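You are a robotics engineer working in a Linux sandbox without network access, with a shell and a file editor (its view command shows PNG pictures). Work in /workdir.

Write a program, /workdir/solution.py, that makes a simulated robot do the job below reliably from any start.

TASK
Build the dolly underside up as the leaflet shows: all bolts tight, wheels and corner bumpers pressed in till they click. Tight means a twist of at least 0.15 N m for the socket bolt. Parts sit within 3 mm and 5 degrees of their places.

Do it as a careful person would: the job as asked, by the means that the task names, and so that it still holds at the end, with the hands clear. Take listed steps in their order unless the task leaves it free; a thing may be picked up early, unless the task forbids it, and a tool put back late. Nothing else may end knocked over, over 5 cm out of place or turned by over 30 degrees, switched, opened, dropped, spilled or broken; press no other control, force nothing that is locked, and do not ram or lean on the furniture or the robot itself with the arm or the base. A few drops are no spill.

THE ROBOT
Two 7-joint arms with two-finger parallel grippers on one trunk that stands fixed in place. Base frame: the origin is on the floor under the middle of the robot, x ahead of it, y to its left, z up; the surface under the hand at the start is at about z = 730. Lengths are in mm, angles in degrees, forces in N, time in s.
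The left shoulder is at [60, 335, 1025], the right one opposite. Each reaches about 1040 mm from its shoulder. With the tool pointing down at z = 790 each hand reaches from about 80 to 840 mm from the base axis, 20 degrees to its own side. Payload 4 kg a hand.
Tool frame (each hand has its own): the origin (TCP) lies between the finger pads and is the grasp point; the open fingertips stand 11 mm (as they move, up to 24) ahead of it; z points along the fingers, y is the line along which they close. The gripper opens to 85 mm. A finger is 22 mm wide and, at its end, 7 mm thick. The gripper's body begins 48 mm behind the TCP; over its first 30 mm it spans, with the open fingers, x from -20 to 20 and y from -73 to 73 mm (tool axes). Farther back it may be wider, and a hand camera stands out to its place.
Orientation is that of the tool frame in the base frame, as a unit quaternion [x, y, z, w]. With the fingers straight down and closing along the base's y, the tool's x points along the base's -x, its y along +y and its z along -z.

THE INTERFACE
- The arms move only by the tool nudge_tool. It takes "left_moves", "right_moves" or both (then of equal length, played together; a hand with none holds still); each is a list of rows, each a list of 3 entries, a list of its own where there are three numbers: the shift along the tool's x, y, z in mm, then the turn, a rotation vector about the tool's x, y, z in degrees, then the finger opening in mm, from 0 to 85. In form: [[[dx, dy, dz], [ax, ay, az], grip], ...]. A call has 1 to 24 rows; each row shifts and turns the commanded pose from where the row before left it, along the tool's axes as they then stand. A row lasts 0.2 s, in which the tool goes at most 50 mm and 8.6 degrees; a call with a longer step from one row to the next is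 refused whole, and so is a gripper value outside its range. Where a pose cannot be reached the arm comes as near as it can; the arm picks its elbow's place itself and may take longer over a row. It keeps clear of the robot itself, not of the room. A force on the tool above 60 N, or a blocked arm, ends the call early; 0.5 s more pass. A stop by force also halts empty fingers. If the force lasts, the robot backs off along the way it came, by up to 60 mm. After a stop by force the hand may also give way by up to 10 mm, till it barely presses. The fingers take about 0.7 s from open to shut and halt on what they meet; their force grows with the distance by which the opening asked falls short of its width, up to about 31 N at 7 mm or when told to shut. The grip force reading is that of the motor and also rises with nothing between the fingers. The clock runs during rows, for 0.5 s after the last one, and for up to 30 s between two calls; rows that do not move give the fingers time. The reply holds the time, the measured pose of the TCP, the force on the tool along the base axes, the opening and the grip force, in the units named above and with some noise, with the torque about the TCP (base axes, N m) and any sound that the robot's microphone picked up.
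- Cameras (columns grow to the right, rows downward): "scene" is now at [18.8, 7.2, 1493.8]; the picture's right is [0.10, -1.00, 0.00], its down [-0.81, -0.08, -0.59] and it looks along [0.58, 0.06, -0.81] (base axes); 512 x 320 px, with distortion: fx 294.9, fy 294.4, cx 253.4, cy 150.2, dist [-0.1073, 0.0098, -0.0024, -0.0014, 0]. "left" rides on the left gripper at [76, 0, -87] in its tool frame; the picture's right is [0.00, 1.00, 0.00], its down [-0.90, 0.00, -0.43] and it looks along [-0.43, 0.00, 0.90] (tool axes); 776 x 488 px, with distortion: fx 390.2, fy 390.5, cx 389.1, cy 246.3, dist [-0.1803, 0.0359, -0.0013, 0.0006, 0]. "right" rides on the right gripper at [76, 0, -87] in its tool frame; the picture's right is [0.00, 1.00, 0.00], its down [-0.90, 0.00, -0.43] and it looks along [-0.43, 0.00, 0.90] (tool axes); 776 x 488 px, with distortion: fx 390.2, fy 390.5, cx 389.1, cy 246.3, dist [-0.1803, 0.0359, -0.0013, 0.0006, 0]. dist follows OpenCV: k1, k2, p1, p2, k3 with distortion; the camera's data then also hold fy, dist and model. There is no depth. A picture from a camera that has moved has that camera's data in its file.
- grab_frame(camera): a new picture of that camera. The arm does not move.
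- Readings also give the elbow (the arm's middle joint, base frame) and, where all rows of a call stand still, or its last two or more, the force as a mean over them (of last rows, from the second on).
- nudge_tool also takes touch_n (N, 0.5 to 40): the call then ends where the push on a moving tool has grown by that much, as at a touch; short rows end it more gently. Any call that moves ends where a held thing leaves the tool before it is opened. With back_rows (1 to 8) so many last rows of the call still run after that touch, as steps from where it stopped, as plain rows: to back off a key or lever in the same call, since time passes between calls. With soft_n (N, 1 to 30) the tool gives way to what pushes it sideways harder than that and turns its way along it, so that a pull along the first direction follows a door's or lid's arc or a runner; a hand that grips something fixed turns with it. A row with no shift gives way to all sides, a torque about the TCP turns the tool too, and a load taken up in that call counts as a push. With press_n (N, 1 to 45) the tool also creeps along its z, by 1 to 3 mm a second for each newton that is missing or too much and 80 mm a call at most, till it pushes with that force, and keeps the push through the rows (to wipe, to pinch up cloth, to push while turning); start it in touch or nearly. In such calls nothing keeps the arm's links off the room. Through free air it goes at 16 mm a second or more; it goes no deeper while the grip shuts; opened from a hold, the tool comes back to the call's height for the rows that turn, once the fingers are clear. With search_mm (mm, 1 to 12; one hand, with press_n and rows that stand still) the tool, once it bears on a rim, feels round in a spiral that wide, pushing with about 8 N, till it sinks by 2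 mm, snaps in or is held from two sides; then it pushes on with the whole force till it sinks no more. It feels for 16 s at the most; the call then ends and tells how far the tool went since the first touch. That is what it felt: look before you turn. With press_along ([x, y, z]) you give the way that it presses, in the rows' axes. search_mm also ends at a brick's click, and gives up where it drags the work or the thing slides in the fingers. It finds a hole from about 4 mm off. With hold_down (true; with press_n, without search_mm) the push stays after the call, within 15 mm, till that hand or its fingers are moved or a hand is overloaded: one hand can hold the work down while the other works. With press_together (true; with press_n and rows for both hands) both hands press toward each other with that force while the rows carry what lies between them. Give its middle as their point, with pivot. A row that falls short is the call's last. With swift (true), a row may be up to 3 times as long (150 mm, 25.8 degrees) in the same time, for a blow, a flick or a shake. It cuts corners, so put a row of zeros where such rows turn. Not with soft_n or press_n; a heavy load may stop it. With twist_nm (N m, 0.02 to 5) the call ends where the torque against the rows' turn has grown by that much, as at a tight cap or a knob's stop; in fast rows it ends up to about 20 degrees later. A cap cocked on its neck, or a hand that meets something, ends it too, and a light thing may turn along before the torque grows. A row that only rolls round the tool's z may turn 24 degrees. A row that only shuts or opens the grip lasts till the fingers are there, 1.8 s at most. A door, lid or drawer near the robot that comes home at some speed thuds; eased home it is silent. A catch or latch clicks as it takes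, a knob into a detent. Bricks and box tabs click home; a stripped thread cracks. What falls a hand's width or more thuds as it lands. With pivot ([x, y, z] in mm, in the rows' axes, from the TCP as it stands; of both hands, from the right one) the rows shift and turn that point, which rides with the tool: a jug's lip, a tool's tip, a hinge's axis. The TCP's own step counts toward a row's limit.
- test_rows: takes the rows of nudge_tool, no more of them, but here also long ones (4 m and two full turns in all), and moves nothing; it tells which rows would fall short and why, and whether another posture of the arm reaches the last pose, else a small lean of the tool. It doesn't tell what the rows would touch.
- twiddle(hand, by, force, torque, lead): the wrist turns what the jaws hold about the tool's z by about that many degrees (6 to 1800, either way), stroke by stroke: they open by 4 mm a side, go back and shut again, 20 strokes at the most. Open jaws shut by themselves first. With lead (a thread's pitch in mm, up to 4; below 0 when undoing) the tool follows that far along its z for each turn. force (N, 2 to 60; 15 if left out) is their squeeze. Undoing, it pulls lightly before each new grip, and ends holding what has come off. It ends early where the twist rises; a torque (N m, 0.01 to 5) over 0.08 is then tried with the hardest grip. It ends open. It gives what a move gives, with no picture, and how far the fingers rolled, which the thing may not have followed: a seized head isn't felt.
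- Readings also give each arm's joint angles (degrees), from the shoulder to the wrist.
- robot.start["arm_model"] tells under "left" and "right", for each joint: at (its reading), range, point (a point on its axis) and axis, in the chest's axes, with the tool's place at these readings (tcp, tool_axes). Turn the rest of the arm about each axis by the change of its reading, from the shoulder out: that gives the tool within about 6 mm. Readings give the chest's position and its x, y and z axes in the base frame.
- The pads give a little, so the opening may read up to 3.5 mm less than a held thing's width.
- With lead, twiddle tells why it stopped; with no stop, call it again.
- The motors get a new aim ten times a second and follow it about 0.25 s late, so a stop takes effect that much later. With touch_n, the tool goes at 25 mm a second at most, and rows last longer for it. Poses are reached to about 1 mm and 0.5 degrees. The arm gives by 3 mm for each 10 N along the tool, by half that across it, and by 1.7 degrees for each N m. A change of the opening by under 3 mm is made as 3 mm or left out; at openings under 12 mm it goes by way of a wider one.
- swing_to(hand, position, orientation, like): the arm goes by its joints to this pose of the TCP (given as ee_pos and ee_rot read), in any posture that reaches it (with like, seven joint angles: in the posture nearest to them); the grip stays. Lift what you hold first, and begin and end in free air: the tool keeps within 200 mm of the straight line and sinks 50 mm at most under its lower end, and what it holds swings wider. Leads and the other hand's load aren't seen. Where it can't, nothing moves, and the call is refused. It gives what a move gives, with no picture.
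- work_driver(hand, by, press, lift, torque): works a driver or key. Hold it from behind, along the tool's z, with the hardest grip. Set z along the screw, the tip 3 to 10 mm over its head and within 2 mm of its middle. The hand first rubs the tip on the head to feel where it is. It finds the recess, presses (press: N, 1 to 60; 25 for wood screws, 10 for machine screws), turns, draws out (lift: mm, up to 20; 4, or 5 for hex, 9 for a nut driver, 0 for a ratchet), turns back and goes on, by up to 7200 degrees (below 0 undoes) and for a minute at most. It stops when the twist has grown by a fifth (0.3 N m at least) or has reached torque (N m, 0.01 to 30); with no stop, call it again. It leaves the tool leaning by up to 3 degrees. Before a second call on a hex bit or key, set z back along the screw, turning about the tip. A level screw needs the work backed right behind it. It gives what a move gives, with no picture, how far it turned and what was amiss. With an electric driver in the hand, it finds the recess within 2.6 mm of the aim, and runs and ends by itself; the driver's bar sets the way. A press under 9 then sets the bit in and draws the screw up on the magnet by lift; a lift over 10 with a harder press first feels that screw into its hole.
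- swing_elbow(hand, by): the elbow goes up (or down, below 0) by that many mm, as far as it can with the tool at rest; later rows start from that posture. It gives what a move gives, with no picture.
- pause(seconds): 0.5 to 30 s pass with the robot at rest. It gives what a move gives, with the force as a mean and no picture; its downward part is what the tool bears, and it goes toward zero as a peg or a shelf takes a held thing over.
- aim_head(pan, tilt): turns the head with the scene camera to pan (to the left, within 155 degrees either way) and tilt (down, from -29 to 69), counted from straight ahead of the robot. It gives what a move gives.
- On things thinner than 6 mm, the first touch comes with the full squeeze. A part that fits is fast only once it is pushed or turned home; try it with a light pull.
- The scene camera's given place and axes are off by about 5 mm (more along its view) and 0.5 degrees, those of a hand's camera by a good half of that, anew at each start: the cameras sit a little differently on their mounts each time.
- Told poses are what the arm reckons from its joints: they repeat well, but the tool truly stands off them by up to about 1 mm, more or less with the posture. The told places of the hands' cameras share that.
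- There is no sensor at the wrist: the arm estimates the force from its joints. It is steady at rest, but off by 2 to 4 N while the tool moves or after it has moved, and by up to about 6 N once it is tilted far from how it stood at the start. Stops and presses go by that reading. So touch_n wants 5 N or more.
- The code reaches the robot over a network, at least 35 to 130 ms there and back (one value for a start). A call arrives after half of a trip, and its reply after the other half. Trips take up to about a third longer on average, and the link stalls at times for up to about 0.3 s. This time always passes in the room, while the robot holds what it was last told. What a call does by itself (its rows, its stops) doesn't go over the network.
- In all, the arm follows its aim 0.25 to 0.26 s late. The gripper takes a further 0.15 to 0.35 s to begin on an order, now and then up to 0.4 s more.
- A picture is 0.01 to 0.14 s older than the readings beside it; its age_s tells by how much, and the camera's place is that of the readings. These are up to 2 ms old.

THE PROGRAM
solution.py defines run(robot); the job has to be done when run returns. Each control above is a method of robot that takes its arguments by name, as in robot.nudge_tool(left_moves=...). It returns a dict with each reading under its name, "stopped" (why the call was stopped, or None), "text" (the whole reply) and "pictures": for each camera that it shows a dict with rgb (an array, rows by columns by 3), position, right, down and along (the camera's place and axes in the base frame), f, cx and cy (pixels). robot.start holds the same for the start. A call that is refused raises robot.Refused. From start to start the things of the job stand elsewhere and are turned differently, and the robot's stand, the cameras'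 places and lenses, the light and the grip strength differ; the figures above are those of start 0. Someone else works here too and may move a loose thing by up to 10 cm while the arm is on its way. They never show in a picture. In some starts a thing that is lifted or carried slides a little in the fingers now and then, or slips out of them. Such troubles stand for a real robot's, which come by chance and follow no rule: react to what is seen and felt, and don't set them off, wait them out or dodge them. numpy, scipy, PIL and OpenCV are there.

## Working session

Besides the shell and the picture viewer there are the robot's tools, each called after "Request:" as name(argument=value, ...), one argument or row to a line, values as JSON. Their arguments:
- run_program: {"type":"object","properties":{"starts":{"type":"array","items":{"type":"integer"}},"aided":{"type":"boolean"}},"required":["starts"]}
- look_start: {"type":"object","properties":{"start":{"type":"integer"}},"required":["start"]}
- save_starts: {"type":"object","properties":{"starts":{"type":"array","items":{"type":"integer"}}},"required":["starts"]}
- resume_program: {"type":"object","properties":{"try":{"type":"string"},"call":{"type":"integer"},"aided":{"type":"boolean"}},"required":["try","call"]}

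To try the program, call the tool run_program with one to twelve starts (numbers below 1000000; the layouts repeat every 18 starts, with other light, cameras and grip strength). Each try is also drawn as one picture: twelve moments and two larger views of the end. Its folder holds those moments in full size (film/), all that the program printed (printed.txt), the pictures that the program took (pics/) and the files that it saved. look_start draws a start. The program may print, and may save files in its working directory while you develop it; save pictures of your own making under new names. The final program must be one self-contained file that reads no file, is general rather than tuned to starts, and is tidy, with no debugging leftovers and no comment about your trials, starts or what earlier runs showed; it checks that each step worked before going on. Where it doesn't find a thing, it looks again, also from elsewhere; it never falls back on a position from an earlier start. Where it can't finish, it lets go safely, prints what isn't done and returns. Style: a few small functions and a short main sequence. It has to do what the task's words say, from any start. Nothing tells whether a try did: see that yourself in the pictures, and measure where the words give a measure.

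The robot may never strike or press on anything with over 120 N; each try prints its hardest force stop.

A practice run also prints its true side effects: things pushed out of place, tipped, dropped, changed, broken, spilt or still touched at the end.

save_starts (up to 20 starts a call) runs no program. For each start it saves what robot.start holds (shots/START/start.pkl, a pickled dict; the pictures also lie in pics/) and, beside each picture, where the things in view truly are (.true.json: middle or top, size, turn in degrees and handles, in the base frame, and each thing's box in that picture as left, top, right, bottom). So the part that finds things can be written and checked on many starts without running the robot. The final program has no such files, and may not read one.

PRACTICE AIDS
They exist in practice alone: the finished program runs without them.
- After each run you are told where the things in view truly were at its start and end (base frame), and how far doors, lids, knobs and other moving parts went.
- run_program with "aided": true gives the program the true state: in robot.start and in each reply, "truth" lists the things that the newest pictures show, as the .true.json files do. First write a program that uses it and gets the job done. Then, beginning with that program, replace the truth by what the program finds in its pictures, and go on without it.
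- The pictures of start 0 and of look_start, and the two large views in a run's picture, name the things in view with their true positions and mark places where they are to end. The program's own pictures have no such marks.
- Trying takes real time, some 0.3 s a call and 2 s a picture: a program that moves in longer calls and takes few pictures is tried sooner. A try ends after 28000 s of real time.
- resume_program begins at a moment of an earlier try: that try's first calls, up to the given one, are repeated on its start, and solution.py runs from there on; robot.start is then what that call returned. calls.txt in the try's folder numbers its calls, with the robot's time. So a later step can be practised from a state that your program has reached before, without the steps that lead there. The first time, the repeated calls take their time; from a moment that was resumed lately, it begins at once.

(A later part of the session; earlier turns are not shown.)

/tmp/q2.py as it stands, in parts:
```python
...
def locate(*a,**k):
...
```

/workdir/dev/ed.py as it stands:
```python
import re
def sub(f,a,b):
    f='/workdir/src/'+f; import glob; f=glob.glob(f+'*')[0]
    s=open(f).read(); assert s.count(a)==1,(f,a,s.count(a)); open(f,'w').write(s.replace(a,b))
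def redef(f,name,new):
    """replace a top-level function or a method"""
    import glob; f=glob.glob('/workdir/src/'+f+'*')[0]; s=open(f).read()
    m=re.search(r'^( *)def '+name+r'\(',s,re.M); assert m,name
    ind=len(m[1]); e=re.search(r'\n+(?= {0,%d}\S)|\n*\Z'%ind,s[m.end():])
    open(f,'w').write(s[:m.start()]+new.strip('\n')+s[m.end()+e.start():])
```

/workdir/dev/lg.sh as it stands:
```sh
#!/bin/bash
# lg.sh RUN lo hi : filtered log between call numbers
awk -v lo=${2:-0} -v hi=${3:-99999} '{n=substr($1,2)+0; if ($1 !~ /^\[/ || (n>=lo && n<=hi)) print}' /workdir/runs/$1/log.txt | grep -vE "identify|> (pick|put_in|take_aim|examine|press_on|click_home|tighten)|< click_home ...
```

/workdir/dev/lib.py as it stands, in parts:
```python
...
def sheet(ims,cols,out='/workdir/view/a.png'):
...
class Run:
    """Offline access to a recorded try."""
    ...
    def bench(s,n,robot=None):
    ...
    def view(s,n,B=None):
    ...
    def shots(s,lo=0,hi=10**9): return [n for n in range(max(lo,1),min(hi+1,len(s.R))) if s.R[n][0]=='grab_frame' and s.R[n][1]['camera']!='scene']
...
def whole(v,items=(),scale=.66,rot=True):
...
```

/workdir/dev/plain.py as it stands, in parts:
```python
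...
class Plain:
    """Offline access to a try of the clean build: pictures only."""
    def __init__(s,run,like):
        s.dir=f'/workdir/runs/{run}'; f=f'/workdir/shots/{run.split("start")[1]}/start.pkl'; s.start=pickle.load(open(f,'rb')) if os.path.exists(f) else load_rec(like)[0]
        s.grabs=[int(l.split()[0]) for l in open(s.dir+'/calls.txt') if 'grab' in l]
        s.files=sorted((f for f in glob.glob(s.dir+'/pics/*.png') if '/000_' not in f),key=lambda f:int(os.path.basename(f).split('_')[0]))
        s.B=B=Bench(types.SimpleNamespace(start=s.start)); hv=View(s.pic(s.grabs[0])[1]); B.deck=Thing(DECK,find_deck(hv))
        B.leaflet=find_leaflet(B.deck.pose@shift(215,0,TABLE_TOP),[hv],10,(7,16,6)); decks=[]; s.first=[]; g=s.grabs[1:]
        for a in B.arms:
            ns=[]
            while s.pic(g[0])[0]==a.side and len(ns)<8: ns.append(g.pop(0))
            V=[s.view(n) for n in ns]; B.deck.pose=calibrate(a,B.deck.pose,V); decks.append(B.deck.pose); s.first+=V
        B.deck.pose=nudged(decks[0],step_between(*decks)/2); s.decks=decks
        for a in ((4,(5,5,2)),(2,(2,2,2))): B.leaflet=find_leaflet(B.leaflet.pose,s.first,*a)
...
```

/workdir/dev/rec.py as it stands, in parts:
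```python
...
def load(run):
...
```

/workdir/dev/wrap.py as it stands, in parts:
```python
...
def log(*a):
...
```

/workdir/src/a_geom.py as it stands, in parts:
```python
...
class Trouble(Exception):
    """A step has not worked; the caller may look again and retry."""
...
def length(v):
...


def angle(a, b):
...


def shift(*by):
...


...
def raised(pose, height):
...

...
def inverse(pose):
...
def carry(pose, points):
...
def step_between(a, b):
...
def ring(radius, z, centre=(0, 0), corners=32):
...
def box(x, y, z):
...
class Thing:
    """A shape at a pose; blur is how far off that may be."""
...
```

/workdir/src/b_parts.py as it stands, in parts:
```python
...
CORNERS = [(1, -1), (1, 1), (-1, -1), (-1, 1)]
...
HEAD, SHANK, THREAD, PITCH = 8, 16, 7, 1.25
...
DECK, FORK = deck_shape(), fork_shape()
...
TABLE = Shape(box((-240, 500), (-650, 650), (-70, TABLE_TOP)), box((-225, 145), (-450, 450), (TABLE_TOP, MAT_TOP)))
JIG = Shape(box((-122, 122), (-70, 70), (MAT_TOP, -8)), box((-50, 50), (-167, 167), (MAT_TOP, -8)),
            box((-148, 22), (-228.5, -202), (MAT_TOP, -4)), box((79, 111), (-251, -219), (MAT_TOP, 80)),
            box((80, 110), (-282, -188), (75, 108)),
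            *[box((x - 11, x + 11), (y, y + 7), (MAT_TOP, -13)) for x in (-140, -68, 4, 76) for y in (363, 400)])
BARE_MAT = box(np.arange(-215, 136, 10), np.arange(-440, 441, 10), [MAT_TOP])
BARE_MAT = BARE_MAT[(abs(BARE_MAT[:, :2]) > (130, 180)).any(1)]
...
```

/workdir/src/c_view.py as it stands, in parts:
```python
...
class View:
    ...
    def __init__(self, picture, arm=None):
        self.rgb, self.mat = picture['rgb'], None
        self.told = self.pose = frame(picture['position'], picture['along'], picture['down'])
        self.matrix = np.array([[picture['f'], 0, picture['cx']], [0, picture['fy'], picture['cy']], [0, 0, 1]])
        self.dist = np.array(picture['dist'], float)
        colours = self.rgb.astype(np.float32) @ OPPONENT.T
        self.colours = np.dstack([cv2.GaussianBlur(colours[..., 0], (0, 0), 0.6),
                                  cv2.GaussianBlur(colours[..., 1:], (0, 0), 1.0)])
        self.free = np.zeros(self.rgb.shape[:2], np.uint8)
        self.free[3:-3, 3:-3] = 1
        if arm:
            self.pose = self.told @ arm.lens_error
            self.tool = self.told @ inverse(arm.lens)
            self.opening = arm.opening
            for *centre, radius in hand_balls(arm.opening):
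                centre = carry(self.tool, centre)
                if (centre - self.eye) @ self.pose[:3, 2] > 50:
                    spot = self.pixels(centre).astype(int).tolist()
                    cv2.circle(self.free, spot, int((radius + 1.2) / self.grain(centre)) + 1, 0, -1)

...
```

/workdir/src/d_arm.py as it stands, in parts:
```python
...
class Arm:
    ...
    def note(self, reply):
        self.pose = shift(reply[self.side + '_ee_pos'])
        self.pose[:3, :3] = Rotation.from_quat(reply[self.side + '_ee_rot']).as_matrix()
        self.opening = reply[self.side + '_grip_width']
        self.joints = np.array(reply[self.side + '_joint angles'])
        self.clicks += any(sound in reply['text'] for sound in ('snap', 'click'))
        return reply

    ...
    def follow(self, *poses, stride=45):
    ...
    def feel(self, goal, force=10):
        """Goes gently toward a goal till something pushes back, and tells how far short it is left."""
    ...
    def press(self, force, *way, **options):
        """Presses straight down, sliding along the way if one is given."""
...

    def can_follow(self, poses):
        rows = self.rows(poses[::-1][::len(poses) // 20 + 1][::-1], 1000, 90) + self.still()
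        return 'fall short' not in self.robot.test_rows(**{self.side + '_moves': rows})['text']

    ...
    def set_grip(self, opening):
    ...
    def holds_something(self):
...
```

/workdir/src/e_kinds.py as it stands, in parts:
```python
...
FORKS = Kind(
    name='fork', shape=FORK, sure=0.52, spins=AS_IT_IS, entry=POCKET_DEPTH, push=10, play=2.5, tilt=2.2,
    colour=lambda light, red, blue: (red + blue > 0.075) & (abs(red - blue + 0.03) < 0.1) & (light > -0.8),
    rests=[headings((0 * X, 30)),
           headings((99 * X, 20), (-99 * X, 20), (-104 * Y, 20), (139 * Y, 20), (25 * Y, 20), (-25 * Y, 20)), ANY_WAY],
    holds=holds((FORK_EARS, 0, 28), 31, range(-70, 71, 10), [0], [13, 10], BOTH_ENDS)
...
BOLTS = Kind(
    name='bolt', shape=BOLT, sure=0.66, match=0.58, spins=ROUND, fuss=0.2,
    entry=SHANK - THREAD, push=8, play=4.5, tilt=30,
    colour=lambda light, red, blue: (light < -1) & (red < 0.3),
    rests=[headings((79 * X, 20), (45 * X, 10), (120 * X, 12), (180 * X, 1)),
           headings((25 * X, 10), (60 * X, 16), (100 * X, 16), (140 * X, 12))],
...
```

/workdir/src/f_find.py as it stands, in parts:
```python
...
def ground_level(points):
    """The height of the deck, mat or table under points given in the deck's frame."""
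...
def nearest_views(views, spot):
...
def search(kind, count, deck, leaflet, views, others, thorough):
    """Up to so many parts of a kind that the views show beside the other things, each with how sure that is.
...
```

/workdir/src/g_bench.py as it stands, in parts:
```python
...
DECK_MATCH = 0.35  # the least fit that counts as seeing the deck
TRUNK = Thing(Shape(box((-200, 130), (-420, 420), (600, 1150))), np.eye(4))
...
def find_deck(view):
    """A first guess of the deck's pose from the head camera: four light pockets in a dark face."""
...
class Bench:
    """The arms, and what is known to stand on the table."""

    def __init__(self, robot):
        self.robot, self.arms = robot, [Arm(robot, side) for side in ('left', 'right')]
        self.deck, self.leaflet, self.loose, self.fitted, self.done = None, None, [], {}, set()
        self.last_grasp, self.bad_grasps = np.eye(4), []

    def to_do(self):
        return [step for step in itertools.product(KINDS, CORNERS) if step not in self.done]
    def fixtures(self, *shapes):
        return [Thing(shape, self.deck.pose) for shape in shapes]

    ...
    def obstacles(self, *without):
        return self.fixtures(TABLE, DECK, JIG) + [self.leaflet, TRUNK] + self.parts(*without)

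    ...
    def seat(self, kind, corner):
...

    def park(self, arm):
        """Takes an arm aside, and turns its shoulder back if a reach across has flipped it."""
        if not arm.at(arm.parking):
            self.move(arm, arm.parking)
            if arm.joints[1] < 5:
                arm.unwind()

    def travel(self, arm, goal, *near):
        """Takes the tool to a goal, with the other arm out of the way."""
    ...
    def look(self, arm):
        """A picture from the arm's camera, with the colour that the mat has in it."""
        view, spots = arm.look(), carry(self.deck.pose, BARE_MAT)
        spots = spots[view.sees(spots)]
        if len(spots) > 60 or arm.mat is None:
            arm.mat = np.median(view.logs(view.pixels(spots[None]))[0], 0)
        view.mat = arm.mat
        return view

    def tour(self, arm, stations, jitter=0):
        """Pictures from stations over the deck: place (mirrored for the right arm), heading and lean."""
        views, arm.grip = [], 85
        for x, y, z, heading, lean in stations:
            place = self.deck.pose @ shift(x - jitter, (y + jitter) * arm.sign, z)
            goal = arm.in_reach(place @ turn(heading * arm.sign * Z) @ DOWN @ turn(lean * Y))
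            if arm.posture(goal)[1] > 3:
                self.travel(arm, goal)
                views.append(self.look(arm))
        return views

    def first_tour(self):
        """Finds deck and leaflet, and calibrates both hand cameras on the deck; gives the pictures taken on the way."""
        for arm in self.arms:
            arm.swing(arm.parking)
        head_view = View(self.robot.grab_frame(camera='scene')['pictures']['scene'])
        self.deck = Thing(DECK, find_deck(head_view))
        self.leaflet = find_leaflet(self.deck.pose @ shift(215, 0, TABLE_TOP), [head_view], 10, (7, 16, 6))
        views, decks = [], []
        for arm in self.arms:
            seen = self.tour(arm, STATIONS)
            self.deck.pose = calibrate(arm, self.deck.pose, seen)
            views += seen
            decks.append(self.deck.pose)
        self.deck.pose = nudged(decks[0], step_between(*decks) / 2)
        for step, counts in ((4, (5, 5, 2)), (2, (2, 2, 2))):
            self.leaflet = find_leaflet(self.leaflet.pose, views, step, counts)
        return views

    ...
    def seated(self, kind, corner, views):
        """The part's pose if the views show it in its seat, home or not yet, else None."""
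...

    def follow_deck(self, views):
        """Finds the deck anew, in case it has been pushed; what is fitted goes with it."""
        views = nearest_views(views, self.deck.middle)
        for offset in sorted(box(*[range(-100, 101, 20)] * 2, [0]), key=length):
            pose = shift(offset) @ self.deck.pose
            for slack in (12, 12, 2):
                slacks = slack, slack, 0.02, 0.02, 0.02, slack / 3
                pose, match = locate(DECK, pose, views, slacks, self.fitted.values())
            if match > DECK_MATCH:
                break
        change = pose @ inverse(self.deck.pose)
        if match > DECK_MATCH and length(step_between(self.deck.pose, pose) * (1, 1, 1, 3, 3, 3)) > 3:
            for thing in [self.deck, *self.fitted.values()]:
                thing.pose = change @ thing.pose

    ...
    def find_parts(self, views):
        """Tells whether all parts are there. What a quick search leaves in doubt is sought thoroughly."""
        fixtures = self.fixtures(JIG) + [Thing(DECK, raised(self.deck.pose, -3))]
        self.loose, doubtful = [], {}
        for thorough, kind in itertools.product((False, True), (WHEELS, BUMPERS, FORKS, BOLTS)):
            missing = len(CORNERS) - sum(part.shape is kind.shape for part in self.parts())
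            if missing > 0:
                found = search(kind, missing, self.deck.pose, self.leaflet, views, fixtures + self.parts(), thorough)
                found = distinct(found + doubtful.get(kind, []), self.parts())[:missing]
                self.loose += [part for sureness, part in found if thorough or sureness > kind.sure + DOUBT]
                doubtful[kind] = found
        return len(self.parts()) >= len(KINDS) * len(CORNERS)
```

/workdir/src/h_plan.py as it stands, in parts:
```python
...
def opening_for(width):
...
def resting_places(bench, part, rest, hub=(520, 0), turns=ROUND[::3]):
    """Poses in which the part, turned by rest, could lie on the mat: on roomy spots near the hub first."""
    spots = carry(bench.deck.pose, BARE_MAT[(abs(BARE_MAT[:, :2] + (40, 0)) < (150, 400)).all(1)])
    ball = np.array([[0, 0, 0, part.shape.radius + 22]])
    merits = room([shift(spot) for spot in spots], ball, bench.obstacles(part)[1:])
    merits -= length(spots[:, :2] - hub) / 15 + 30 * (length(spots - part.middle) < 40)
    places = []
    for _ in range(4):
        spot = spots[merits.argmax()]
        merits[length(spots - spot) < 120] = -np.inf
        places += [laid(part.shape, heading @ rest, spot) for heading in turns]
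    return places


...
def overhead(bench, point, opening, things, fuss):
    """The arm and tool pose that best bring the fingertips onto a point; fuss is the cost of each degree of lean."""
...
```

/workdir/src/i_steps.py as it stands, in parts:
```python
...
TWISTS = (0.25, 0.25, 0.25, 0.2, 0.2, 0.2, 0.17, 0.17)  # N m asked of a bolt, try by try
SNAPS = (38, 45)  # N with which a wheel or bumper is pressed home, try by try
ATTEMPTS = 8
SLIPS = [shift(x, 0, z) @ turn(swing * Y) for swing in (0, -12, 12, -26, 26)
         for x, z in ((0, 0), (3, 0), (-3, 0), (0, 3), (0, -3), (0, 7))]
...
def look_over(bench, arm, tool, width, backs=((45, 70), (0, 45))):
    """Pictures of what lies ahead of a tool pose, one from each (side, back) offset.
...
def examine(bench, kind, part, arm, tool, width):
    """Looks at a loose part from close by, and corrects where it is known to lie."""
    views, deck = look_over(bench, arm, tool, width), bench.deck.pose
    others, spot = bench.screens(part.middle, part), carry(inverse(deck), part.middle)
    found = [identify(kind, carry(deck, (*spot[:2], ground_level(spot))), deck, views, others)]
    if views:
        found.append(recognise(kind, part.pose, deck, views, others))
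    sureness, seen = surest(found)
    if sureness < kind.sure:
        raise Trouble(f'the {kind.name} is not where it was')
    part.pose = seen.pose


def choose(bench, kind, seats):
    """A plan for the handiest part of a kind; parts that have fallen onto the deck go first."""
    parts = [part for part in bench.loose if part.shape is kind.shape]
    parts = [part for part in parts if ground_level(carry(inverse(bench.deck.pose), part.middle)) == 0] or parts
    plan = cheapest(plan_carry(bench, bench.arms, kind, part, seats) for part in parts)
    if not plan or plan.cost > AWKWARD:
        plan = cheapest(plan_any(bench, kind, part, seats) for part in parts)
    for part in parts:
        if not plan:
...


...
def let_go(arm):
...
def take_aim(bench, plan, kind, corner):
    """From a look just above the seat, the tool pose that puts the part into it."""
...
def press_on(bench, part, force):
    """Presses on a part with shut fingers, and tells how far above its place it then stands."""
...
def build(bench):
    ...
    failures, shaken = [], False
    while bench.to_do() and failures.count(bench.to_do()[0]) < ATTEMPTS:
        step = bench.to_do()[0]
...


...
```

```bash
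cd /workdir; cat > /tmp/e.py <<'EOF'
exec(open('/workdir/dev/ed.py').read())
redef('i','put_in','''
def lower(arm, kind, release):
    """Lowers the part toward its seat, feeling round for it if need be, and tells whether it went in."""
    arm.follow(raised(release, kind.entry + 8))
    arm.feel(raised(release, kind.entry + 2))
    for options in ({}, {'search_mm': 3}, {'search_mm': 5}):
        arm.press(kind.push, **options)
        if kind is FORKS:
            arm.press(kind.push, *[shift(point) @ arm.pose for point in ring(2.5, 0, corners=12)], arm.pose)
        miss = step_between(release, arm.pose)
        if length(miss[:2]) > 7.5 or not arm.holds_something():
            return False
        if miss[2] < kind.play:
            return True
    return False


def put_in(bench, plan, kind, corner):
    """Puts the part into its seat. What has clicked, or may have caught a thread, is not lifted for a second try."""
    arm, clicks = plan.arm, bench.clicks()
    for _ in range(2):
        if lower(arm, kind, take_aim(bench, plan, kind, corner)) or kind is BOLTS or bench.clicks() > clicks:
            bench.fitted[kind, corner] = Thing(kind.shape, bench.seat(kind, corner))
            return let_go(arm)
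        arm.follow(raised(arm.pose, 15))
    raise Trouble(f'the {kind.name} does not go in')
''')
redef('i','tighten','''
def wind(arm, twist, down):
    """Turns the bolt between the fingers for a while, and tells whether it came to that twist.

    A bolt that is down and still spins has missed its thread; undoing it draws it up to where that catches.
    """
    reply = arm.twiddle(1800, torque=twist)
    if down and not reply['stopped'] and reply['fingers rolled'] > 700:
        arm.twiddle(-150)
        arm.set_grip(opening_for(13))
    arm.grip = opening_for(13)
    arm.follow(raised(arm.pose, 25))
    return 'torque' in (reply['stopped'] or '')


def tighten(bench, corner):
    """Turns a bolt that stands in its hole till its head is down and takes the full twist."""
    bolt = bench.fitted[BOLTS, corner]
    plate = bench.seat(BOLTS, corner)[:3, 3] - THREAD * Z
    arm, tool = overhead(bench, plate + 3 * Z, 13, bench.obstacles(bolt), 3)
    for twist in TWISTS:
        seen = bench.seated(BOLTS, corner, look_over(bench, arm, tool, 13, [(40, 45), (0, 25)]))
        if seen is None:
            raise Trouble('the bolt is not in its hole')
        (head, foot), proud = carry(seen, [HEAD / 2 * Z, -THREAD * Z]), seen[2, 3] - plate[2]
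        grip = shift(*(head - plate)[:2], np.clip(proud, 0, 4) - 1.4) @ tool
        bench.travel(arm, raised(grip, 20), bolt)
        if arm.feel(raised(grip, 8)) > 4 or arm.feel(grip) > 3:
            raise Trouble('the fingers do not get round the bolt')
        if angle(seen[:3, 2], Z) > 10:
            arm.set_grip(0)
            arm.feel(shift(*(foot - head)[:2], 0) @ grip)
        if wind(arm, twist, proud < 1.5):
            bolt.pose = raised(bench.seat(BOLTS, corner), -THREAD)
            if press_on(bench, bolt, 8) < 2:
                return
    raise Trouble('the bolt does not get tight')
''')
sub('d','''    def can_follow(self, poses):''','''    def twiddle(self, degrees, **options):
        lead = PITCH if degrees > 0 else -PITCH
        return self.note(self.robot.twiddle(hand=self.side, by=degrees, force=20, lead=lead, **options))

    def can_follow(self, poses):''')
sub('d',"        self.opening = reply[self.side + '_grip_width']\n","        self.opening, self.clock = reply[self.side + '_grip_width'], reply['clock']\n")
sub('g','''    def park(self, arm):''','''    def clock(self):
        return max(arm.clock for arm in self.arms)

    def park(self, arm):''')
sub('i','ATTEMPTS = 8\n','ATTEMPTS, PATIENCE = 8, 6000  # tries at one step, and seconds for the whole job\n')
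sub('i','< ATTEMPTS:','< ATTEMPTS and bench.clock() < PATIENCE:')
EOF
python /tmp/e.py; for d in runs/02[5-9]_start* runs/031_*; do echo -n "$(tail -1 $d/calls.txt | cut -d' ' -f2) "; done; echo
cat > /tmp/fd.py <<'EOF'
exec(open('/workdir/dev/lib.py').read())
import re
t0=time.time()
for d in sorted(glob.glob('/workdir/runs/02[89]_start*')):
    L=open(d+'/log.txt').read().split('\n'); ns=[int(l[1:].split()[0]) for l in L if '> recover' in l]
    if not ns: continue
    R=Run(d.split('/')[-1])
    for n in ns[-2:]:
        nxt=min([m for m in R.states if m>n] or [n]); B=R.bench(nxt)
        end=next((int(l[1:].split()[0]) for l in L if '< seated' in l and int(l[1:].split()[0])>n),None)
        if end is None: continue
        V=[R.view(i,B) for i in R.shots(n,end)[:-2][-14:]]; V=nearest_views(V,B.deck.middle); pose=B.deck.pose
        for s in (12,12,2): pose,m=locate(DECK,pose,V,(s,s,.02,.02,.02,s/3),B.fitted.values())
        print(d[-11:],n,len(B.fitted),f'{m:.2f}',step_between(B.deck.pose,pose),flush=True)
    if time.time()-t0>100: break
EOF
python /tmp/fd.py
```

```text
406.2 106.3 1055.9 515.1 624.1 397.7 424.5 393.7 424.2 397.0 398.8 377.8 1737.6 2172.9 1983.0 2397.9 1999.7 1682.7 1877.4 1812.8 2078.1 1773.4 1754.3 1710.6 1030.1 1085.1 1078.9 1045.0 2423.6 1786.9 1751.7 1760.2 1774.8 1911.2 2029.5 1928.8 1765.3 277.9 1862.4 1833.9 1873.3 1771.4 2182.8 2053.2 2180.3 1852.6 1883.1 2134.7 1703.6 2011.4 1640.8 1731.0 2672.2 1838.1 1669.6 1890.7 1889.3 1998.5 2124.1 6100.7 1872.1 1809.9 1757.5 2474.7 
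028_start57 1166 11 0.53 [ 0.42 -0.63 -0.05 -0.04 -0.01  0.26]
028_start57 1228 11 0.52 [ 0.26 -0.7  -0.06 -0.05 -0.03  0.15]
028_start66 560 12 0.50 [ 0.23 -0.56 -0.01 -0.01 -0.04 -0.08]
028_start70 62 0 0.59 [ 0.15 -0.24 -0.01 -0.03  0.   -0.02]
028_start70 402 7 0.49 [ 0.66 -0.3  -0.03 -0.05  0.05 -0.05]
028_start71 640 12 0.59 [ 0.92 -0.24 -0.01  0.01  0.03 -0.  ]
028_start75 309 6 0.55 [ 0.22  0.4   0.04 -0.04  0.01  0.02]
028_start75 581 10 0.51 [-0.24 -0.2  -0.02 -0.04 -0.04 -0.22]
028_start76 557 10 0.55 [ 0.44 -0.33 -0.02 -0.03 -0.   -0.  ]
029_start57 479 9 0.51 [-0.02 -0.32 -0.07 -0.05 -0.02 -0.06]
029_start57 706 14 0.55 [ 0.62 -0.41 -0.03 -0.04 -0.04 -0.04]
029_start74 636 10 0.58 [ 1.39 -0.2  -0.01 -0.06 -0.03 -0.21]
029_start77 342 5 0.55 [ 0.8   0.05 -0.03 -0.05 -0.04 -0.02]
029_start77 774 12 0.57 [ 1.05 -0.13  0.01 -0.04 -0.05 -0.09]
029_start78 692 8 0.48 [-0.38 -0.08 -0.04 -0.02  0.    0.03]
029_start78 879 11 0.48 [-0.38 -0.28 -0.08 -0.02 -0.01  0.02]
029_start79 93 1 0.58 [ 0.38  0.01 -0.03 -0.01  0.06  0.11]
029_start80 396 7 0.54 [-0.56 -0.63  0.02 -0.03  0.03  0.01]
029_start81 653 12 0.31 [ 0.07 -0.75 -0.   -0.01 -0.01 -0.04]
029_start81 762 12 0.46 [ 2.13 -0.83  0.04  0.   -0.06 -0.22]
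029_start83 388 6 0.58 [ 0.35 -0.31 -0.02 -0.07  0.02  0.04]
029_start83 526 7 0.63 [ 0.28 -0.18 -0.05 -0.08  0.    0.06]
```

```bash
cd /workdir; W=200 dev/lg.sh 029_start81 645 730 | grep -v "identify" | head -40; cat > /tmp/fd.py <<'EOF'
exec(open('/workdir/dev/lib.py').read())
R=Run('029_start81'); n=653
L=open(R.dir+'/log.txt').read().split('\n')
end=next((int(l[1:].split()[0]) for l in L if '< seated' in l and int(l[1:].split()[0])>n),None)
for B in (R.bench(n),R.bench(min(m for m in R.states if m>n))):
    V=[R.view(i,B) for i in R.shots(n,end)[:-2][-14:]]; V=nearest_views(V,B.deck.middle); pose=B.deck.pose; print([v.key for v in V],len(B.fitted))
    for s in (12,12,2): pose,m=locate(DECK,pose,V,(s,s,.02,.02,.02,s/3),B.fitted.values()); print(m,step_between(B.deck.pose,pose))
    for v in V: print(v.key,locate(DECK,B.deck.pose,[v],(2,2,.02,.02,.02,.6),B.fitted.values())[1])
sheet([whole(v,[(DECK,pose)]) for v in V],2)
EOF
python /tmp/fd.py
```

```text
[645 1626] left {'press_n': 16} [783.7, -42.6, 792.7] F [-5.5, 0.5, 15.8] w 34.7 
[653 1632] < seated bumper False 2 0.34 [5.1 -2.8 5.8 0.9 -4.3 1.3] 0.16 0.32 0.34
[653 1632] TROUBLE the bumper is not in its seat
[653 1632] > recover (bumper,(1,-1)) 25
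[707 1717] < seated bumper False 2 0.42 [2.4 -0.7 7.2 -0.5 0.9 0.5] 0.32 0.33 0.20 0.19 0.18 0.14 0.10 0.13 0.11 0.17 0.18 0.19 0.14 0.11 0.09 0.12 0.10 0.11 0.11 0.10 0.12 0.10 0.09 0.11 0.12 0.16 0.
[707 1717] stock bu[488.1 -58. 750.5]/2 bu[679. -298.8 751.2]/5 bu[787.1 -44.4 778.1]/33 bu[733.8 -331.6 751.9]/7
[707 1717] > install bumper (1,-1)
[707 1717] < choose Plan(left 11.6 at [787.1 -44.4 778.1] tilt 27>30 w34 hold [0. 0. 17.5] to [499.4 29.6 757. ])
[716 1761] < examine [787.7 -44.7 776.8]/30
[722 1770] < pick w 34.7 miss [-0.5 0. -0. ]
[722 1770] > lay_down left [499.4 29.6 757. ]
[(698, 'right'), (675, 'left'), (701, 'right'), (678, 'left')] 12
0.3157572355625869 [ 0.62 -0.7  -0.   -0.01  0.    0.11]
0.31464328730239755 [ 0.46 -0.72 -0.   -0.02 -0.01  0.05]
0.3107017180479048 [ 0.07 -0.75 -0.   -0.01 -0.01 -0.04]
(698, 'right') 0.4265339205296123
(675, 'left') 0.6729779220616715
(701, 'right') 0.5312016322057332
(678, 'left') 0.6430547271037953
[(698, 'right'), (675, 'left'), (701, 'right'), (678, 'left')] 12
0.3157572355625869 [ 0.62 -0.7  -0.   -0.01  0.    0.11]
0.31464328730239755 [ 0.46 -0.72 -0.   -0.02 -0.01  0.05]
0.3107017180479048 [ 0.07 -0.75 -0.   -0.01 -0.01 -0.04]
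(698, 'right') 0.4265339205296123
(675, 'left') 0.6729779220616715
(701, 'right') 0.5312016322057332
(678, 'left') 0.6430547271037953
```

```bash
cd /workdir; cat > /tmp/e.py <<'EOF'
exec(open('/workdir/dev/ed.py').read())
sub('i','8, 6000','8, 4500')
redef('g','follow_deck','''
    def find_deck_again(self, views):
        """The deck's pose in the views of one camera; it may be tilted, or up to 10 cm from where it was."""
        views = nearest_views([view for view in views if view.side == views[0].side], self.deck.middle)
        for offset in sorted(box(*[range(-100, 101, 20)] * 2, [0]), key=length):
            pose = shift(offset) @ self.deck.pose
            for slack in (12, 12, 2):
                pose, match = locate(DECK, pose, views, slack / np.array((1, 1, 2, 4, 4, 3)), self.fitted.values())
            if match > DECK_MATCH:
                return pose
        raise Trouble('the deck is not in sight')

    def follow_deck(self, views):
        """Checks whether the deck has left its nest; what is fitted goes with it."""
        pose = self.find_deck_again(views)
        if length(step_between(self.nest.pose, pose) * (1, 1, 1, 3, 3, 3)) < 6:
            pose = self.nest.pose
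        for part in self.fitted.values():
            part.pose = pose @ inverse(self.deck.pose) @ part.pose
        self.deck = Thing(DECK, pose)
''')
sub('c','self.opening = arm.opening\n','self.side = arm.side\n')
sub('g','''        self.deck, self.leaflet, self.loose, self.fitted, self.done = None, None, [], {}, set()
''','''        self.deck = self.nest = self.leaflet = None
        self.loose, self.fitted, self.done = [], {}, set()
''')
sub('g','''    """The arms, and what is known to stand on the table."""''','''    """The arms, and what is known to stand on the table. The nest is where the deck lay at first."""''')
sub('g','[Thing(shape, self.deck.pose) for shape in shapes]','[Thing(shape, self.nest.pose) for shape in shapes]')
sub('g','self.fixtures(TABLE, DECK, JIG) + [self.leaflet, TRUNK]','self.fixtures(TABLE, JIG) + [self.deck, self.leaflet, TRUNK]')
sub('g','carry(self.deck.pose, BARE_MAT)','carry(self.nest.pose, BARE_MAT)')
sub('g','place = self.deck.pose @ shift(x - jitter','place = self.nest.pose @ shift(x - jitter')
sub('g','self.deck = Thing(DECK, find_deck(head_view))','self.deck = self.nest = Thing(DECK, find_deck(head_view))')
sub('g','search(kind, missing, self.deck.pose,','search(kind, missing, self.nest.pose,')
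sub('h','carry(bench.deck.pose, BARE_MAT','carry(bench.nest.pose, BARE_MAT')
sub('i','look_over(bench, arm, tool, width), bench.deck.pose','look_over(bench, arm, tool, width), bench.nest.pose')
sub('i','ground_level(carry(inverse(bench.deck.pose), part.middle))','ground_level(carry(inverse(bench.nest.pose), part.middle))')
EOF
python /tmp/e.py; grep -n "view.opening\|\.opening" src/c_view.py src/f_find.py; grep -n "deck.pose" src/*.py
sed -i 's/B.deck=Thing(DECK,/B.deck=B.nest=Thing(DECK,/g' dev/lib.py dev/plain.py dev/resume.py; sed -i 's/B=Bench(types.SimpleNamespace(start=s.start)); hv=View(s.pic(s.grabs\[0\])\[1\]); B.deck=Thing/B=Bench(types.SimpleNamespace(start=s.start)); hv=View(s.pic(s.grabs[0])[1]); B.deck=B.nest=Thing/' dev/plain.py
cat > /tmp/fd.py <<'EOF'
exec(open('/workdir/dev/plain.py').read())
t0=time.time()
P=Plain('031_start86','029_start85'); B=P.B
B.fitted={(FORKS,c):Thing(FORK,B.seat(FORKS,c)) for c in CORNERS}
V=[P.view(n) for n in P.shots(338,380)]; print([v.key for v in V])
for vs in (V,V[::-1]): print('86',step_between(B.nest.pose,B.find_deck_again(vs)),time.time()-t0)
for d in sorted(glob.glob('/workdir/runs/02[689]_start*')):
    L=open(d+'/log.txt').read().split('\n'); ns=[int(l[1:].split()[0]) for l in L if '> recover' in l]
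    if not ns: continue
    R=Run(d.split('/')[-1])
    for n in ns[-2:]:
        nxt=min([m for m in R.states if m>n] or [n]); B=R.bench(nxt)
        end=next((int(l[1:].split()[0]) for l in L if '< seated' in l and int(l[1:].split()[0])>n),None)
        if end is None: continue
        V=[R.view(i,B) for i in R.shots(n,end)[:-2][-14:]]; out=[]
        for vs in (V,V[::-1]):
            try: s=step_between(B.nest.pose,B.find_deck_again(vs)); out.append(f"{length(s*(1,1,1,3,3,3)):.1f} {s}")
            except Trouble as t: out.append(t)
        print(d[-11:],n,len(B.fitted),*out,flush=True)
    if time.time()-t0>150: break
EOF
python /tmp/fd.py
```

```text
src/c_view.py:31:            for *centre, radius in hand_balls(arm.opening):
src/g_bench.py:88:        return self.deck.pose @ kind.seat(corner)
src/g_bench.py:122:                legs = arm.route(goal, height + rise, self.deck.pose[0, 3] + 20 if back else np.inf, rounding)
src/g_bench.py:136:            deck = self.deck.pose
src/g_bench.py:173:        self.leaflet = find_leaflet(self.deck.pose @ shift(215, 0, TABLE_TOP), [head_view], 10, (7, 16, 6))
src/g_bench.py:177:            self.deck.pose = calibrate(arm, self.deck.pose, seen)
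src/g_bench.py:179:            decks.append(self.deck.pose)
src/g_bench.py:180:        self.deck.pose = nudged(decks[0], step_between(*decks) / 2)
src/g_bench.py:201:        others = self.screens(seat[:3, 3], self.fitted.get((kind, corner))) + [Thing(DECK, self.deck.pose, -1)]
src/g_bench.py:212:            pose = shift(offset) @ self.deck.pose
src/g_bench.py:225:            part.pose = pose @ inverse(self.deck.pose) @ part.pose
src/g_bench.py:235:        fixtures = self.fixtures(JIG) + [Thing(DECK, raised(self.deck.pose, -3))]
src/i_steps.py:129:    arm, deck, target = plan.arm, bench.deck.pose, plan.target
[(338, 'left'), (341, 'left'), (344, 'left'), (347, 'left'), (350, 'left'), (353, 'left'), (356, 'left'), (361, 'right'), (364, 'right'), (367, 'right'), (370, 'right'), (373, 'right'), (376, 'right'), (379, 'right')]
86 [-4.6  -2.67  8.32 -1.71  2.16 -1.93] 5.679741859436035
86 [-4.68 -3.35  7.99 -1.79  2.22 -1.99] 6.9967873096466064
026_start55 350 5 1.5 [ 0.94 -0.73 -0.06 -0.22 -0.13 -0.14] 0.7 [ 0.33  0.14  0.14 -0.17 -0.04 -0.04]
026_start55 638 8 0.9 [ 0.4  -0.17 -0.16 -0.06 -0.22 -0.1 ] 0.8 [ 0.48  0.29 -0.45 -0.06 -0.1  -0.04]
026_start56 294 5 1.1 [ 0.79  0.47  0.45  0.04  0.02 -0.12] 0.8 [ 0.41 -0.34 -0.2  -0.15  0.03 -0.08]
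026_start57 1154 12 1.8 [ 1.27 -1.14 -0.1  -0.09 -0.09  0.05] 0.7 [ 0.45 -0.08 -0.32 -0.09 -0.09  0.09]
026_start57 1238 12 1.7 [ 1.16 -1.18  0.09 -0.04 -0.02  0.07] 0.8 [ 0.49 -0.12 -0.49 -0.09 -0.02  0.07]
026_start58 419 7 1.7 [ 1.1  -0.75  0.02 -0.07 -0.11 -0.31] 1.3 [ 0.05  0.33 -0.31 -0.35  0.13 -0.13]
026_start60 193 4 0.8 [ 0.79  0.22  0.07  0.01  0.03 -0.01] 0.8 [-0.18 -0.24 -0.33 -0.09 -0.21 -0.02]
026_start61 669 15 1.4 [ 1.29 -0.03  0.21  0.04 -0.09 -0.05] 1.0 [ 0.5  -0.11 -0.28 -0.26  0.09  0.08]
026_start62 538 8 0.6 [-0.16 -0.57  0.1   0.02 -0.05  0.  ] 0.8 [-0.59 -0.44 -0.   -0.05  0.01 -0.05]
026_start62 645 9 0.6 [-0.09 -0.49  0.31 -0.05 -0.01 -0.03] 0.8 [-0.45 -0.54 -0.13 -0.08  0.02 -0.01]
028_start57 1166 11 2.0 [ 1.21 -1.38  0.16  0.2   0.14  0.05] 1.0 [-0.01  0.1  -0.21 -0.28 -0.11  0.11]
028_start57 1228 11 1.7 [ 1.28 -0.99 -0.28  0.01  0.09 -0.02] 0.9 [ 0.05  0.08 -0.15 -0.27  0.03  0.14]
028_start66 560 12 1.3 [ 0.53 -0.76  0.15 -0.1   0.23 -0.14] 0.6 [ 0.07  0.4   0.05  0.07 -0.1   0.02]
028_start70 62 0 0.5 [ 0.28 -0.1   0.21 -0.06 -0.08 -0.09] 0.4 [ 0.2  -0.18 -0.27 -0.03 -0.03  0.03]
028_start70 402 7 1.1 [ 0.69 -0.31  0.35 -0.17 -0.04 -0.18] 0.7 [ 0.47 -0.07 -0.26 -0.12 -0.08 -0.05]
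028_start71 640 12 1.0 [ 0.77 -0.3   0.27  0.14  0.07 -0.03] 1.2 [ 0.85  0.36 -0.08 -0.24  0.06 -0.11]
028_start75 309 6 1.1 [ 0.96  0.33  0.26  0.08  0.06 -0.01] 0.8 [ 0.29  0.4  -0.   -0.14  0.14 -0.02]
028_start75 581 10 1.1 [ 0.63  0.08  0.03 -0.05  0.15 -0.25] 1.0 [-0.32 -0.26 -0.23 -0.14  0.06 -0.26]
028_start76 557 10 0.7 [ 0.31 -0.56 -0.03  0.1  -0.05 -0.04] 1.3 [ 1.12 -0.04 -0.19 -0.2  -0.03  0.12]
029_start57 479 9 1.3 [ 0.76 -0.65 -0.14  0.06 -0.08 -0.25] 1.0 [-0.27  0.22 -0.25 -0.21 -0.01 -0.2 ]
029_start57 706 14 1.7 [ 1.47 -0.51  0.01 -0.02 -0.05 -0.24] 1.0 [ 0.47  0.23 -0.11 -0.21  0.06 -0.14]
029_start74 636 10 1.8 [ 1.61  0.06  0.2  -0.07 -0.05 -0.25] 1.7 [ 1.16 -0.07 -0.   -0.31  0.04 -0.27]
029_start77 342 5 0.9 [ 0.63 -0.54 -0.05  0.    0.08 -0.08] 1.4 [ 0.8   0.54 -0.19  0.03 -0.34  0.1 ]
029_start77 774 12 1.3 [ 1.12 -0.34 -0.02 -0.14  0.08 -0.13] 1.5 [ 1.2   0.29 -0.04 -0.08 -0.28 -0.  ]
029_start78 692 8 1.5 [ 0.39 -0.63 -0.38 -0.05 -0.06 -0.41] 1.2 [-0.48  0.75 -0.07 -0.22  0.12  0.01]
029_start78 879 11 1.7 [ 0.28 -0.98 -0.61  0.01 -0.11 -0.41] 1.0 [-0.47  0.52 -0.06 -0.21  0.04  0.04]
029_start79 93 1 0.6 [ 0.43  0.09  0.05  0.06  0.1  -0.01] 0.5 [ 0.31 -0.01 -0.19 -0.05  0.    0.13]
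029_start80 396 7 1.1 [-0.56 -0.25  0.29 -0.01 -0.09 -0.25] 1.2 [-0.62 -0.68 -0.19 -0.22  0.02  0.1 ]
029_start81 653 12 2.8 [ 2.5  -0.8   0.05  0.03  0.   -0.28] 1.4 [-0.42  0.03 -0.06 -0.11 -0.33  0.28]
029_start81 762 12 2.5 [ 2.19 -0.93  0.03  0.05 -0.11 -0.25] 1.3 [ 0.33  0.02 -0.33 -0.38 -0.    0.1 ]
029_start83 388 6 0.7 [ 0.1  -0.61  0.06 -0.04  0.    0.05] 0.8 [ 0.24 -0.27 -0.26 -0.12 -0.2  -0.  ]
029_start83 526 7 0.8 [ 0.34  0.08  0.1  -0.24  0.06  0.03] 0.8 [ 0.33  0.07 -0.19 -0.22  0.    0.03]
```

```bash
cd /workdir; cat > /tmp/e.py <<'EOF'
exec(open('/workdir/dev/ed.py').read())
sub('g','(1, 1, 1, 3, 3, 3)) < 6','(1, 1, 1, 3, 3, 3)) < 5')
sub('g',"view.side == views[0].side]","view.side == 'left']")
EOF
python /tmp/e.py; cat src/*.py > solution.py; python -c "import solution"; python -m pyflakes solution.py 2>/dev/null; awk 'length>120' solution.py | wc -l; mkdir -p bak/s11; cp src/* bak/s11/; cp solution.py bak/final_s11.py; diff bak/final_s10.py solution.py; python - <<'EOF'
import pickle
print(pickle.load(open('/workdir/shots/93/start.pkl','rb'))['clock'])
EOF
```

```text
0
313c313
<             self.opening = arm.opening
---
>             self.side = arm.side
484c484
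<         self.opening = reply[self.side + '_grip_width']
---
>         self.opening, self.clock = reply[self.side + '_grip_width'], reply['clock']
556a557,560
>     def twiddle(self, degrees, **options):
>         lead = PITCH if degrees > 0 else -PITCH
>         return self.note(self.robot.twiddle(hand=self.side, by=degrees, force=20, lead=lead, **options))
> 
925c929
<     """The arms, and what is known to stand on the table."""
---
>     """The arms, and what is known to stand on the table. The nest is where the deck lay at first."""
929c933,934
<         self.deck, self.leaflet, self.loose, self.fitted, self.done = None, None, [], {}, set()
---
>         self.deck = self.nest = self.leaflet = None
>         self.loose, self.fitted, self.done = [], {}, set()
936c941
<         return [Thing(shape, self.deck.pose) for shape in shapes]
---
>         return [Thing(shape, self.nest.pose) for shape in shapes]
942c947
<         return self.fixtures(TABLE, DECK, JIG) + [self.leaflet, TRUNK] + self.parts(*without)
---
>         return self.fixtures(TABLE, JIG) + [self.deck, self.leaflet, TRUNK] + self.parts(*without)
953a959,961
>     def clock(self):
>         return max(arm.clock for arm in self.arms)
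> 
1007c1015
<         view, spots = arm.look(), carry(self.deck.pose, BARE_MAT)
---
>         view, spots = arm.look(), carry(self.nest.pose, BARE_MAT)
1018c1026
<             place = self.deck.pose @ shift(x - jitter, (y + jitter) * arm.sign, z)
---
>             place = self.nest.pose @ shift(x - jitter, (y + jitter) * arm.sign, z)
1030c1038
<         self.deck = Thing(DECK, find_deck(head_view))
---
>         self.deck = self.nest = Thing(DECK, find_deck(head_view))
1066,1068c1074,1076
<     def follow_deck(self, views):
<         """Finds the deck anew, in case it has been pushed; what is fitted goes with it."""
<         views = nearest_views(views, self.deck.middle)
---
>     def find_deck_again(self, views):
>         """The deck's pose in the views of one camera; it may be tilted, or up to 10 cm from where it was."""
>         views = nearest_views([view for view in views if view.side == 'left'], self.deck.middle)
1072,1073c1080
<                 slacks = slack, slack, 0.02, 0.02, 0.02, slack / 3
<                 pose, match = locate(DECK, pose, views, slacks, self.fitted.values())
---
>                 pose, match = locate(DECK, pose, views, slack / np.array((1, 1, 2, 4, 4, 3)), self.fitted.values())
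1075,1079c1082,1092
<                 break
<         change = pose @ inverse(self.deck.pose)
<         if match > DECK_MATCH and length(step_between(self.deck.pose, pose) * (1, 1, 1, 3, 3, 3)) > 3:
<             for thing in [self.deck, *self.fitted.values()]:
<                 thing.pose = change @ thing.pose
---
>                 return pose
>         raise Trouble('the deck is not in sight')
> 
>     def follow_deck(self, views):
>         """Checks whether the deck has left its nest; what is fitted goes with it."""
>         pose = self.find_deck_again(views)
>         if length(step_between(self.nest.pose, pose) * (1, 1, 1, 3, 3, 3)) < 5:
>             pose = self.nest.pose
>         for part in self.fitted.values():
>             part.pose = pose @ inverse(self.deck.pose) @ part.pose
>         self.deck = Thing(DECK, pose)
1093c1106
<                 found = search(kind, missing, self.deck.pose, self.leaflet, views, fixtures + self.parts(), thorough)
---
>                 found = search(kind, missing, self.nest.pose, self.leaflet, views, fixtures + self.parts(), thorough)
1183c1196
<     spots = carry(bench.deck.pose, BARE_MAT[(abs(BARE_MAT[:, :2] + (40, 0)) < (150, 400)).all(1)])
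---
>     spots = carry(bench.nest.pose, BARE_MAT[(abs(BARE_MAT[:, :2] + (40, 0)) < (150, 400)).all(1)])
1249c1262
< ATTEMPTS = 8
---
> ATTEMPTS, PATIENCE = 8, 4500  # tries at one step, and seconds for the whole job
1281c1294
<     views, deck = look_over(bench, arm, tool, width), bench.deck.pose
---
>     views, deck = look_over(bench, arm, tool, width), bench.nest.pose
1295c1308
<     parts = [part for part in parts if ground_level(carry(inverse(bench.deck.pose), part.middle)) == 0] or parts
---
>     parts = [part for part in parts if ground_level(carry(inverse(bench.nest.pose), part.middle)) == 0] or parts
1393a1407,1422
> def lower(arm, kind, release):
>     """Lowers the part toward its seat, feeling round for it if need be, and tells whether it went in."""
>     arm.follow(raised(release, kind.entry + 8))
>     arm.feel(raised(release, kind.entry + 2))
>     for options in ({}, {'search_mm': 3}, {'search_mm': 5}):
>         arm.press(kind.push, **options)
>         if kind is FORKS:
>             arm.press(kind.push, *[shift(point) @ arm.pose for point in ring(2.5, 0, corners=12)], arm.pose)
>         miss = step_between(release, arm.pose)
>         if length(miss[:2]) > 7.5 or not arm.holds_something():
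>             return False
>         if miss[2] < kind.play:
>             return True
>     return False
> 
> 
1395,1396c1424,1425
<     """Lowers the part into its seat, feeling round for it if need be."""
<     arm = plan.arm
---
>     """Puts the part into its seat. What has clicked, or may have caught a thread, is not lifted for a second try."""
>     arm, clicks = plan.arm, bench.clicks()
1398,1410c1427,1429
<         release = take_aim(bench, plan, kind, corner)
<         arm.follow(raised(release, kind.entry + 8))
<         arm.feel(raised(release, kind.entry + 2))
<         for options in ({}, {'search_mm': 3}, {'search_mm': 5}):
<             arm.press(kind.push, **options)
<             if kind is FORKS:
<                 arm.press(kind.push, *[shift(point) @ arm.pose for point in ring(2.5, 0, corners=12)], arm.pose)
<             miss = step_between(release, arm.pose)
<             if length(miss[:2]) > 7.5 or not arm.holds_something():
<                 break
<             if miss[2] < kind.play:
<                 bench.fitted[kind, corner] = Thing(kind.shape, bench.seat(kind, corner))
<                 return let_go(arm)
---
>         if lower(arm, kind, take_aim(bench, plan, kind, corner)) or kind is BOLTS or bench.clicks() > clicks:
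>             bench.fitted[kind, corner] = Thing(kind.shape, bench.seat(kind, corner))
>             return let_go(arm)
1427a1447,1460
> def wind(arm, twist, down):
>     """Turns the bolt between the fingers for a while, and tells whether it came to that twist.
> 
>     A bolt that is down and still spins has missed its thread; undoing it draws it up to where that catches.
>     """
>     reply = arm.twiddle(1800, torque=twist)
>     if down and not reply['stopped'] and reply['fingers rolled'] > 700:
>         arm.twiddle(-150)
>         arm.set_grip(opening_for(13))
>     arm.grip = opening_for(13)
>     arm.follow(raised(arm.pose, 25))
>     return 'torque' in (reply['stopped'] or '')
> 
> 
1437,1438c1470,1471
<         head, foot = carry(seen, [HEAD / 2 * Z, -THREAD * Z])
<         grip = shift(*(head - plate)[:2], np.clip(seen[2, 3] - plate[2], 0, 4) - 1.4) @ tool
---
>         (head, foot), proud = carry(seen, [HEAD / 2 * Z, -THREAD * Z]), seen[2, 3] - plate[2]
>         grip = shift(*(head - plate)[:2], np.clip(proud, 0, 4) - 1.4) @ tool
1445,1448c1478
<         reply = arm.note(bench.robot.twiddle(hand=arm.side, by=1800, force=20, torque=twist, lead=PITCH))
<         arm.grip = opening_for(13)
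<         arm.follow(raised(arm.pose, 25))
<         if 'torque' in (reply['stopped'] or ''):
---
>         if wind(arm, twist, proud < 1.5):
1532c1562
<     while bench.to_do() and failures.count(bench.to_do()[0]) < ATTEMPTS:
---
>     while bench.to_do() and failures.count(bench.to_do()[0]) < ATTEMPTS and bench.clock() < PATIENCE:
0.0
```

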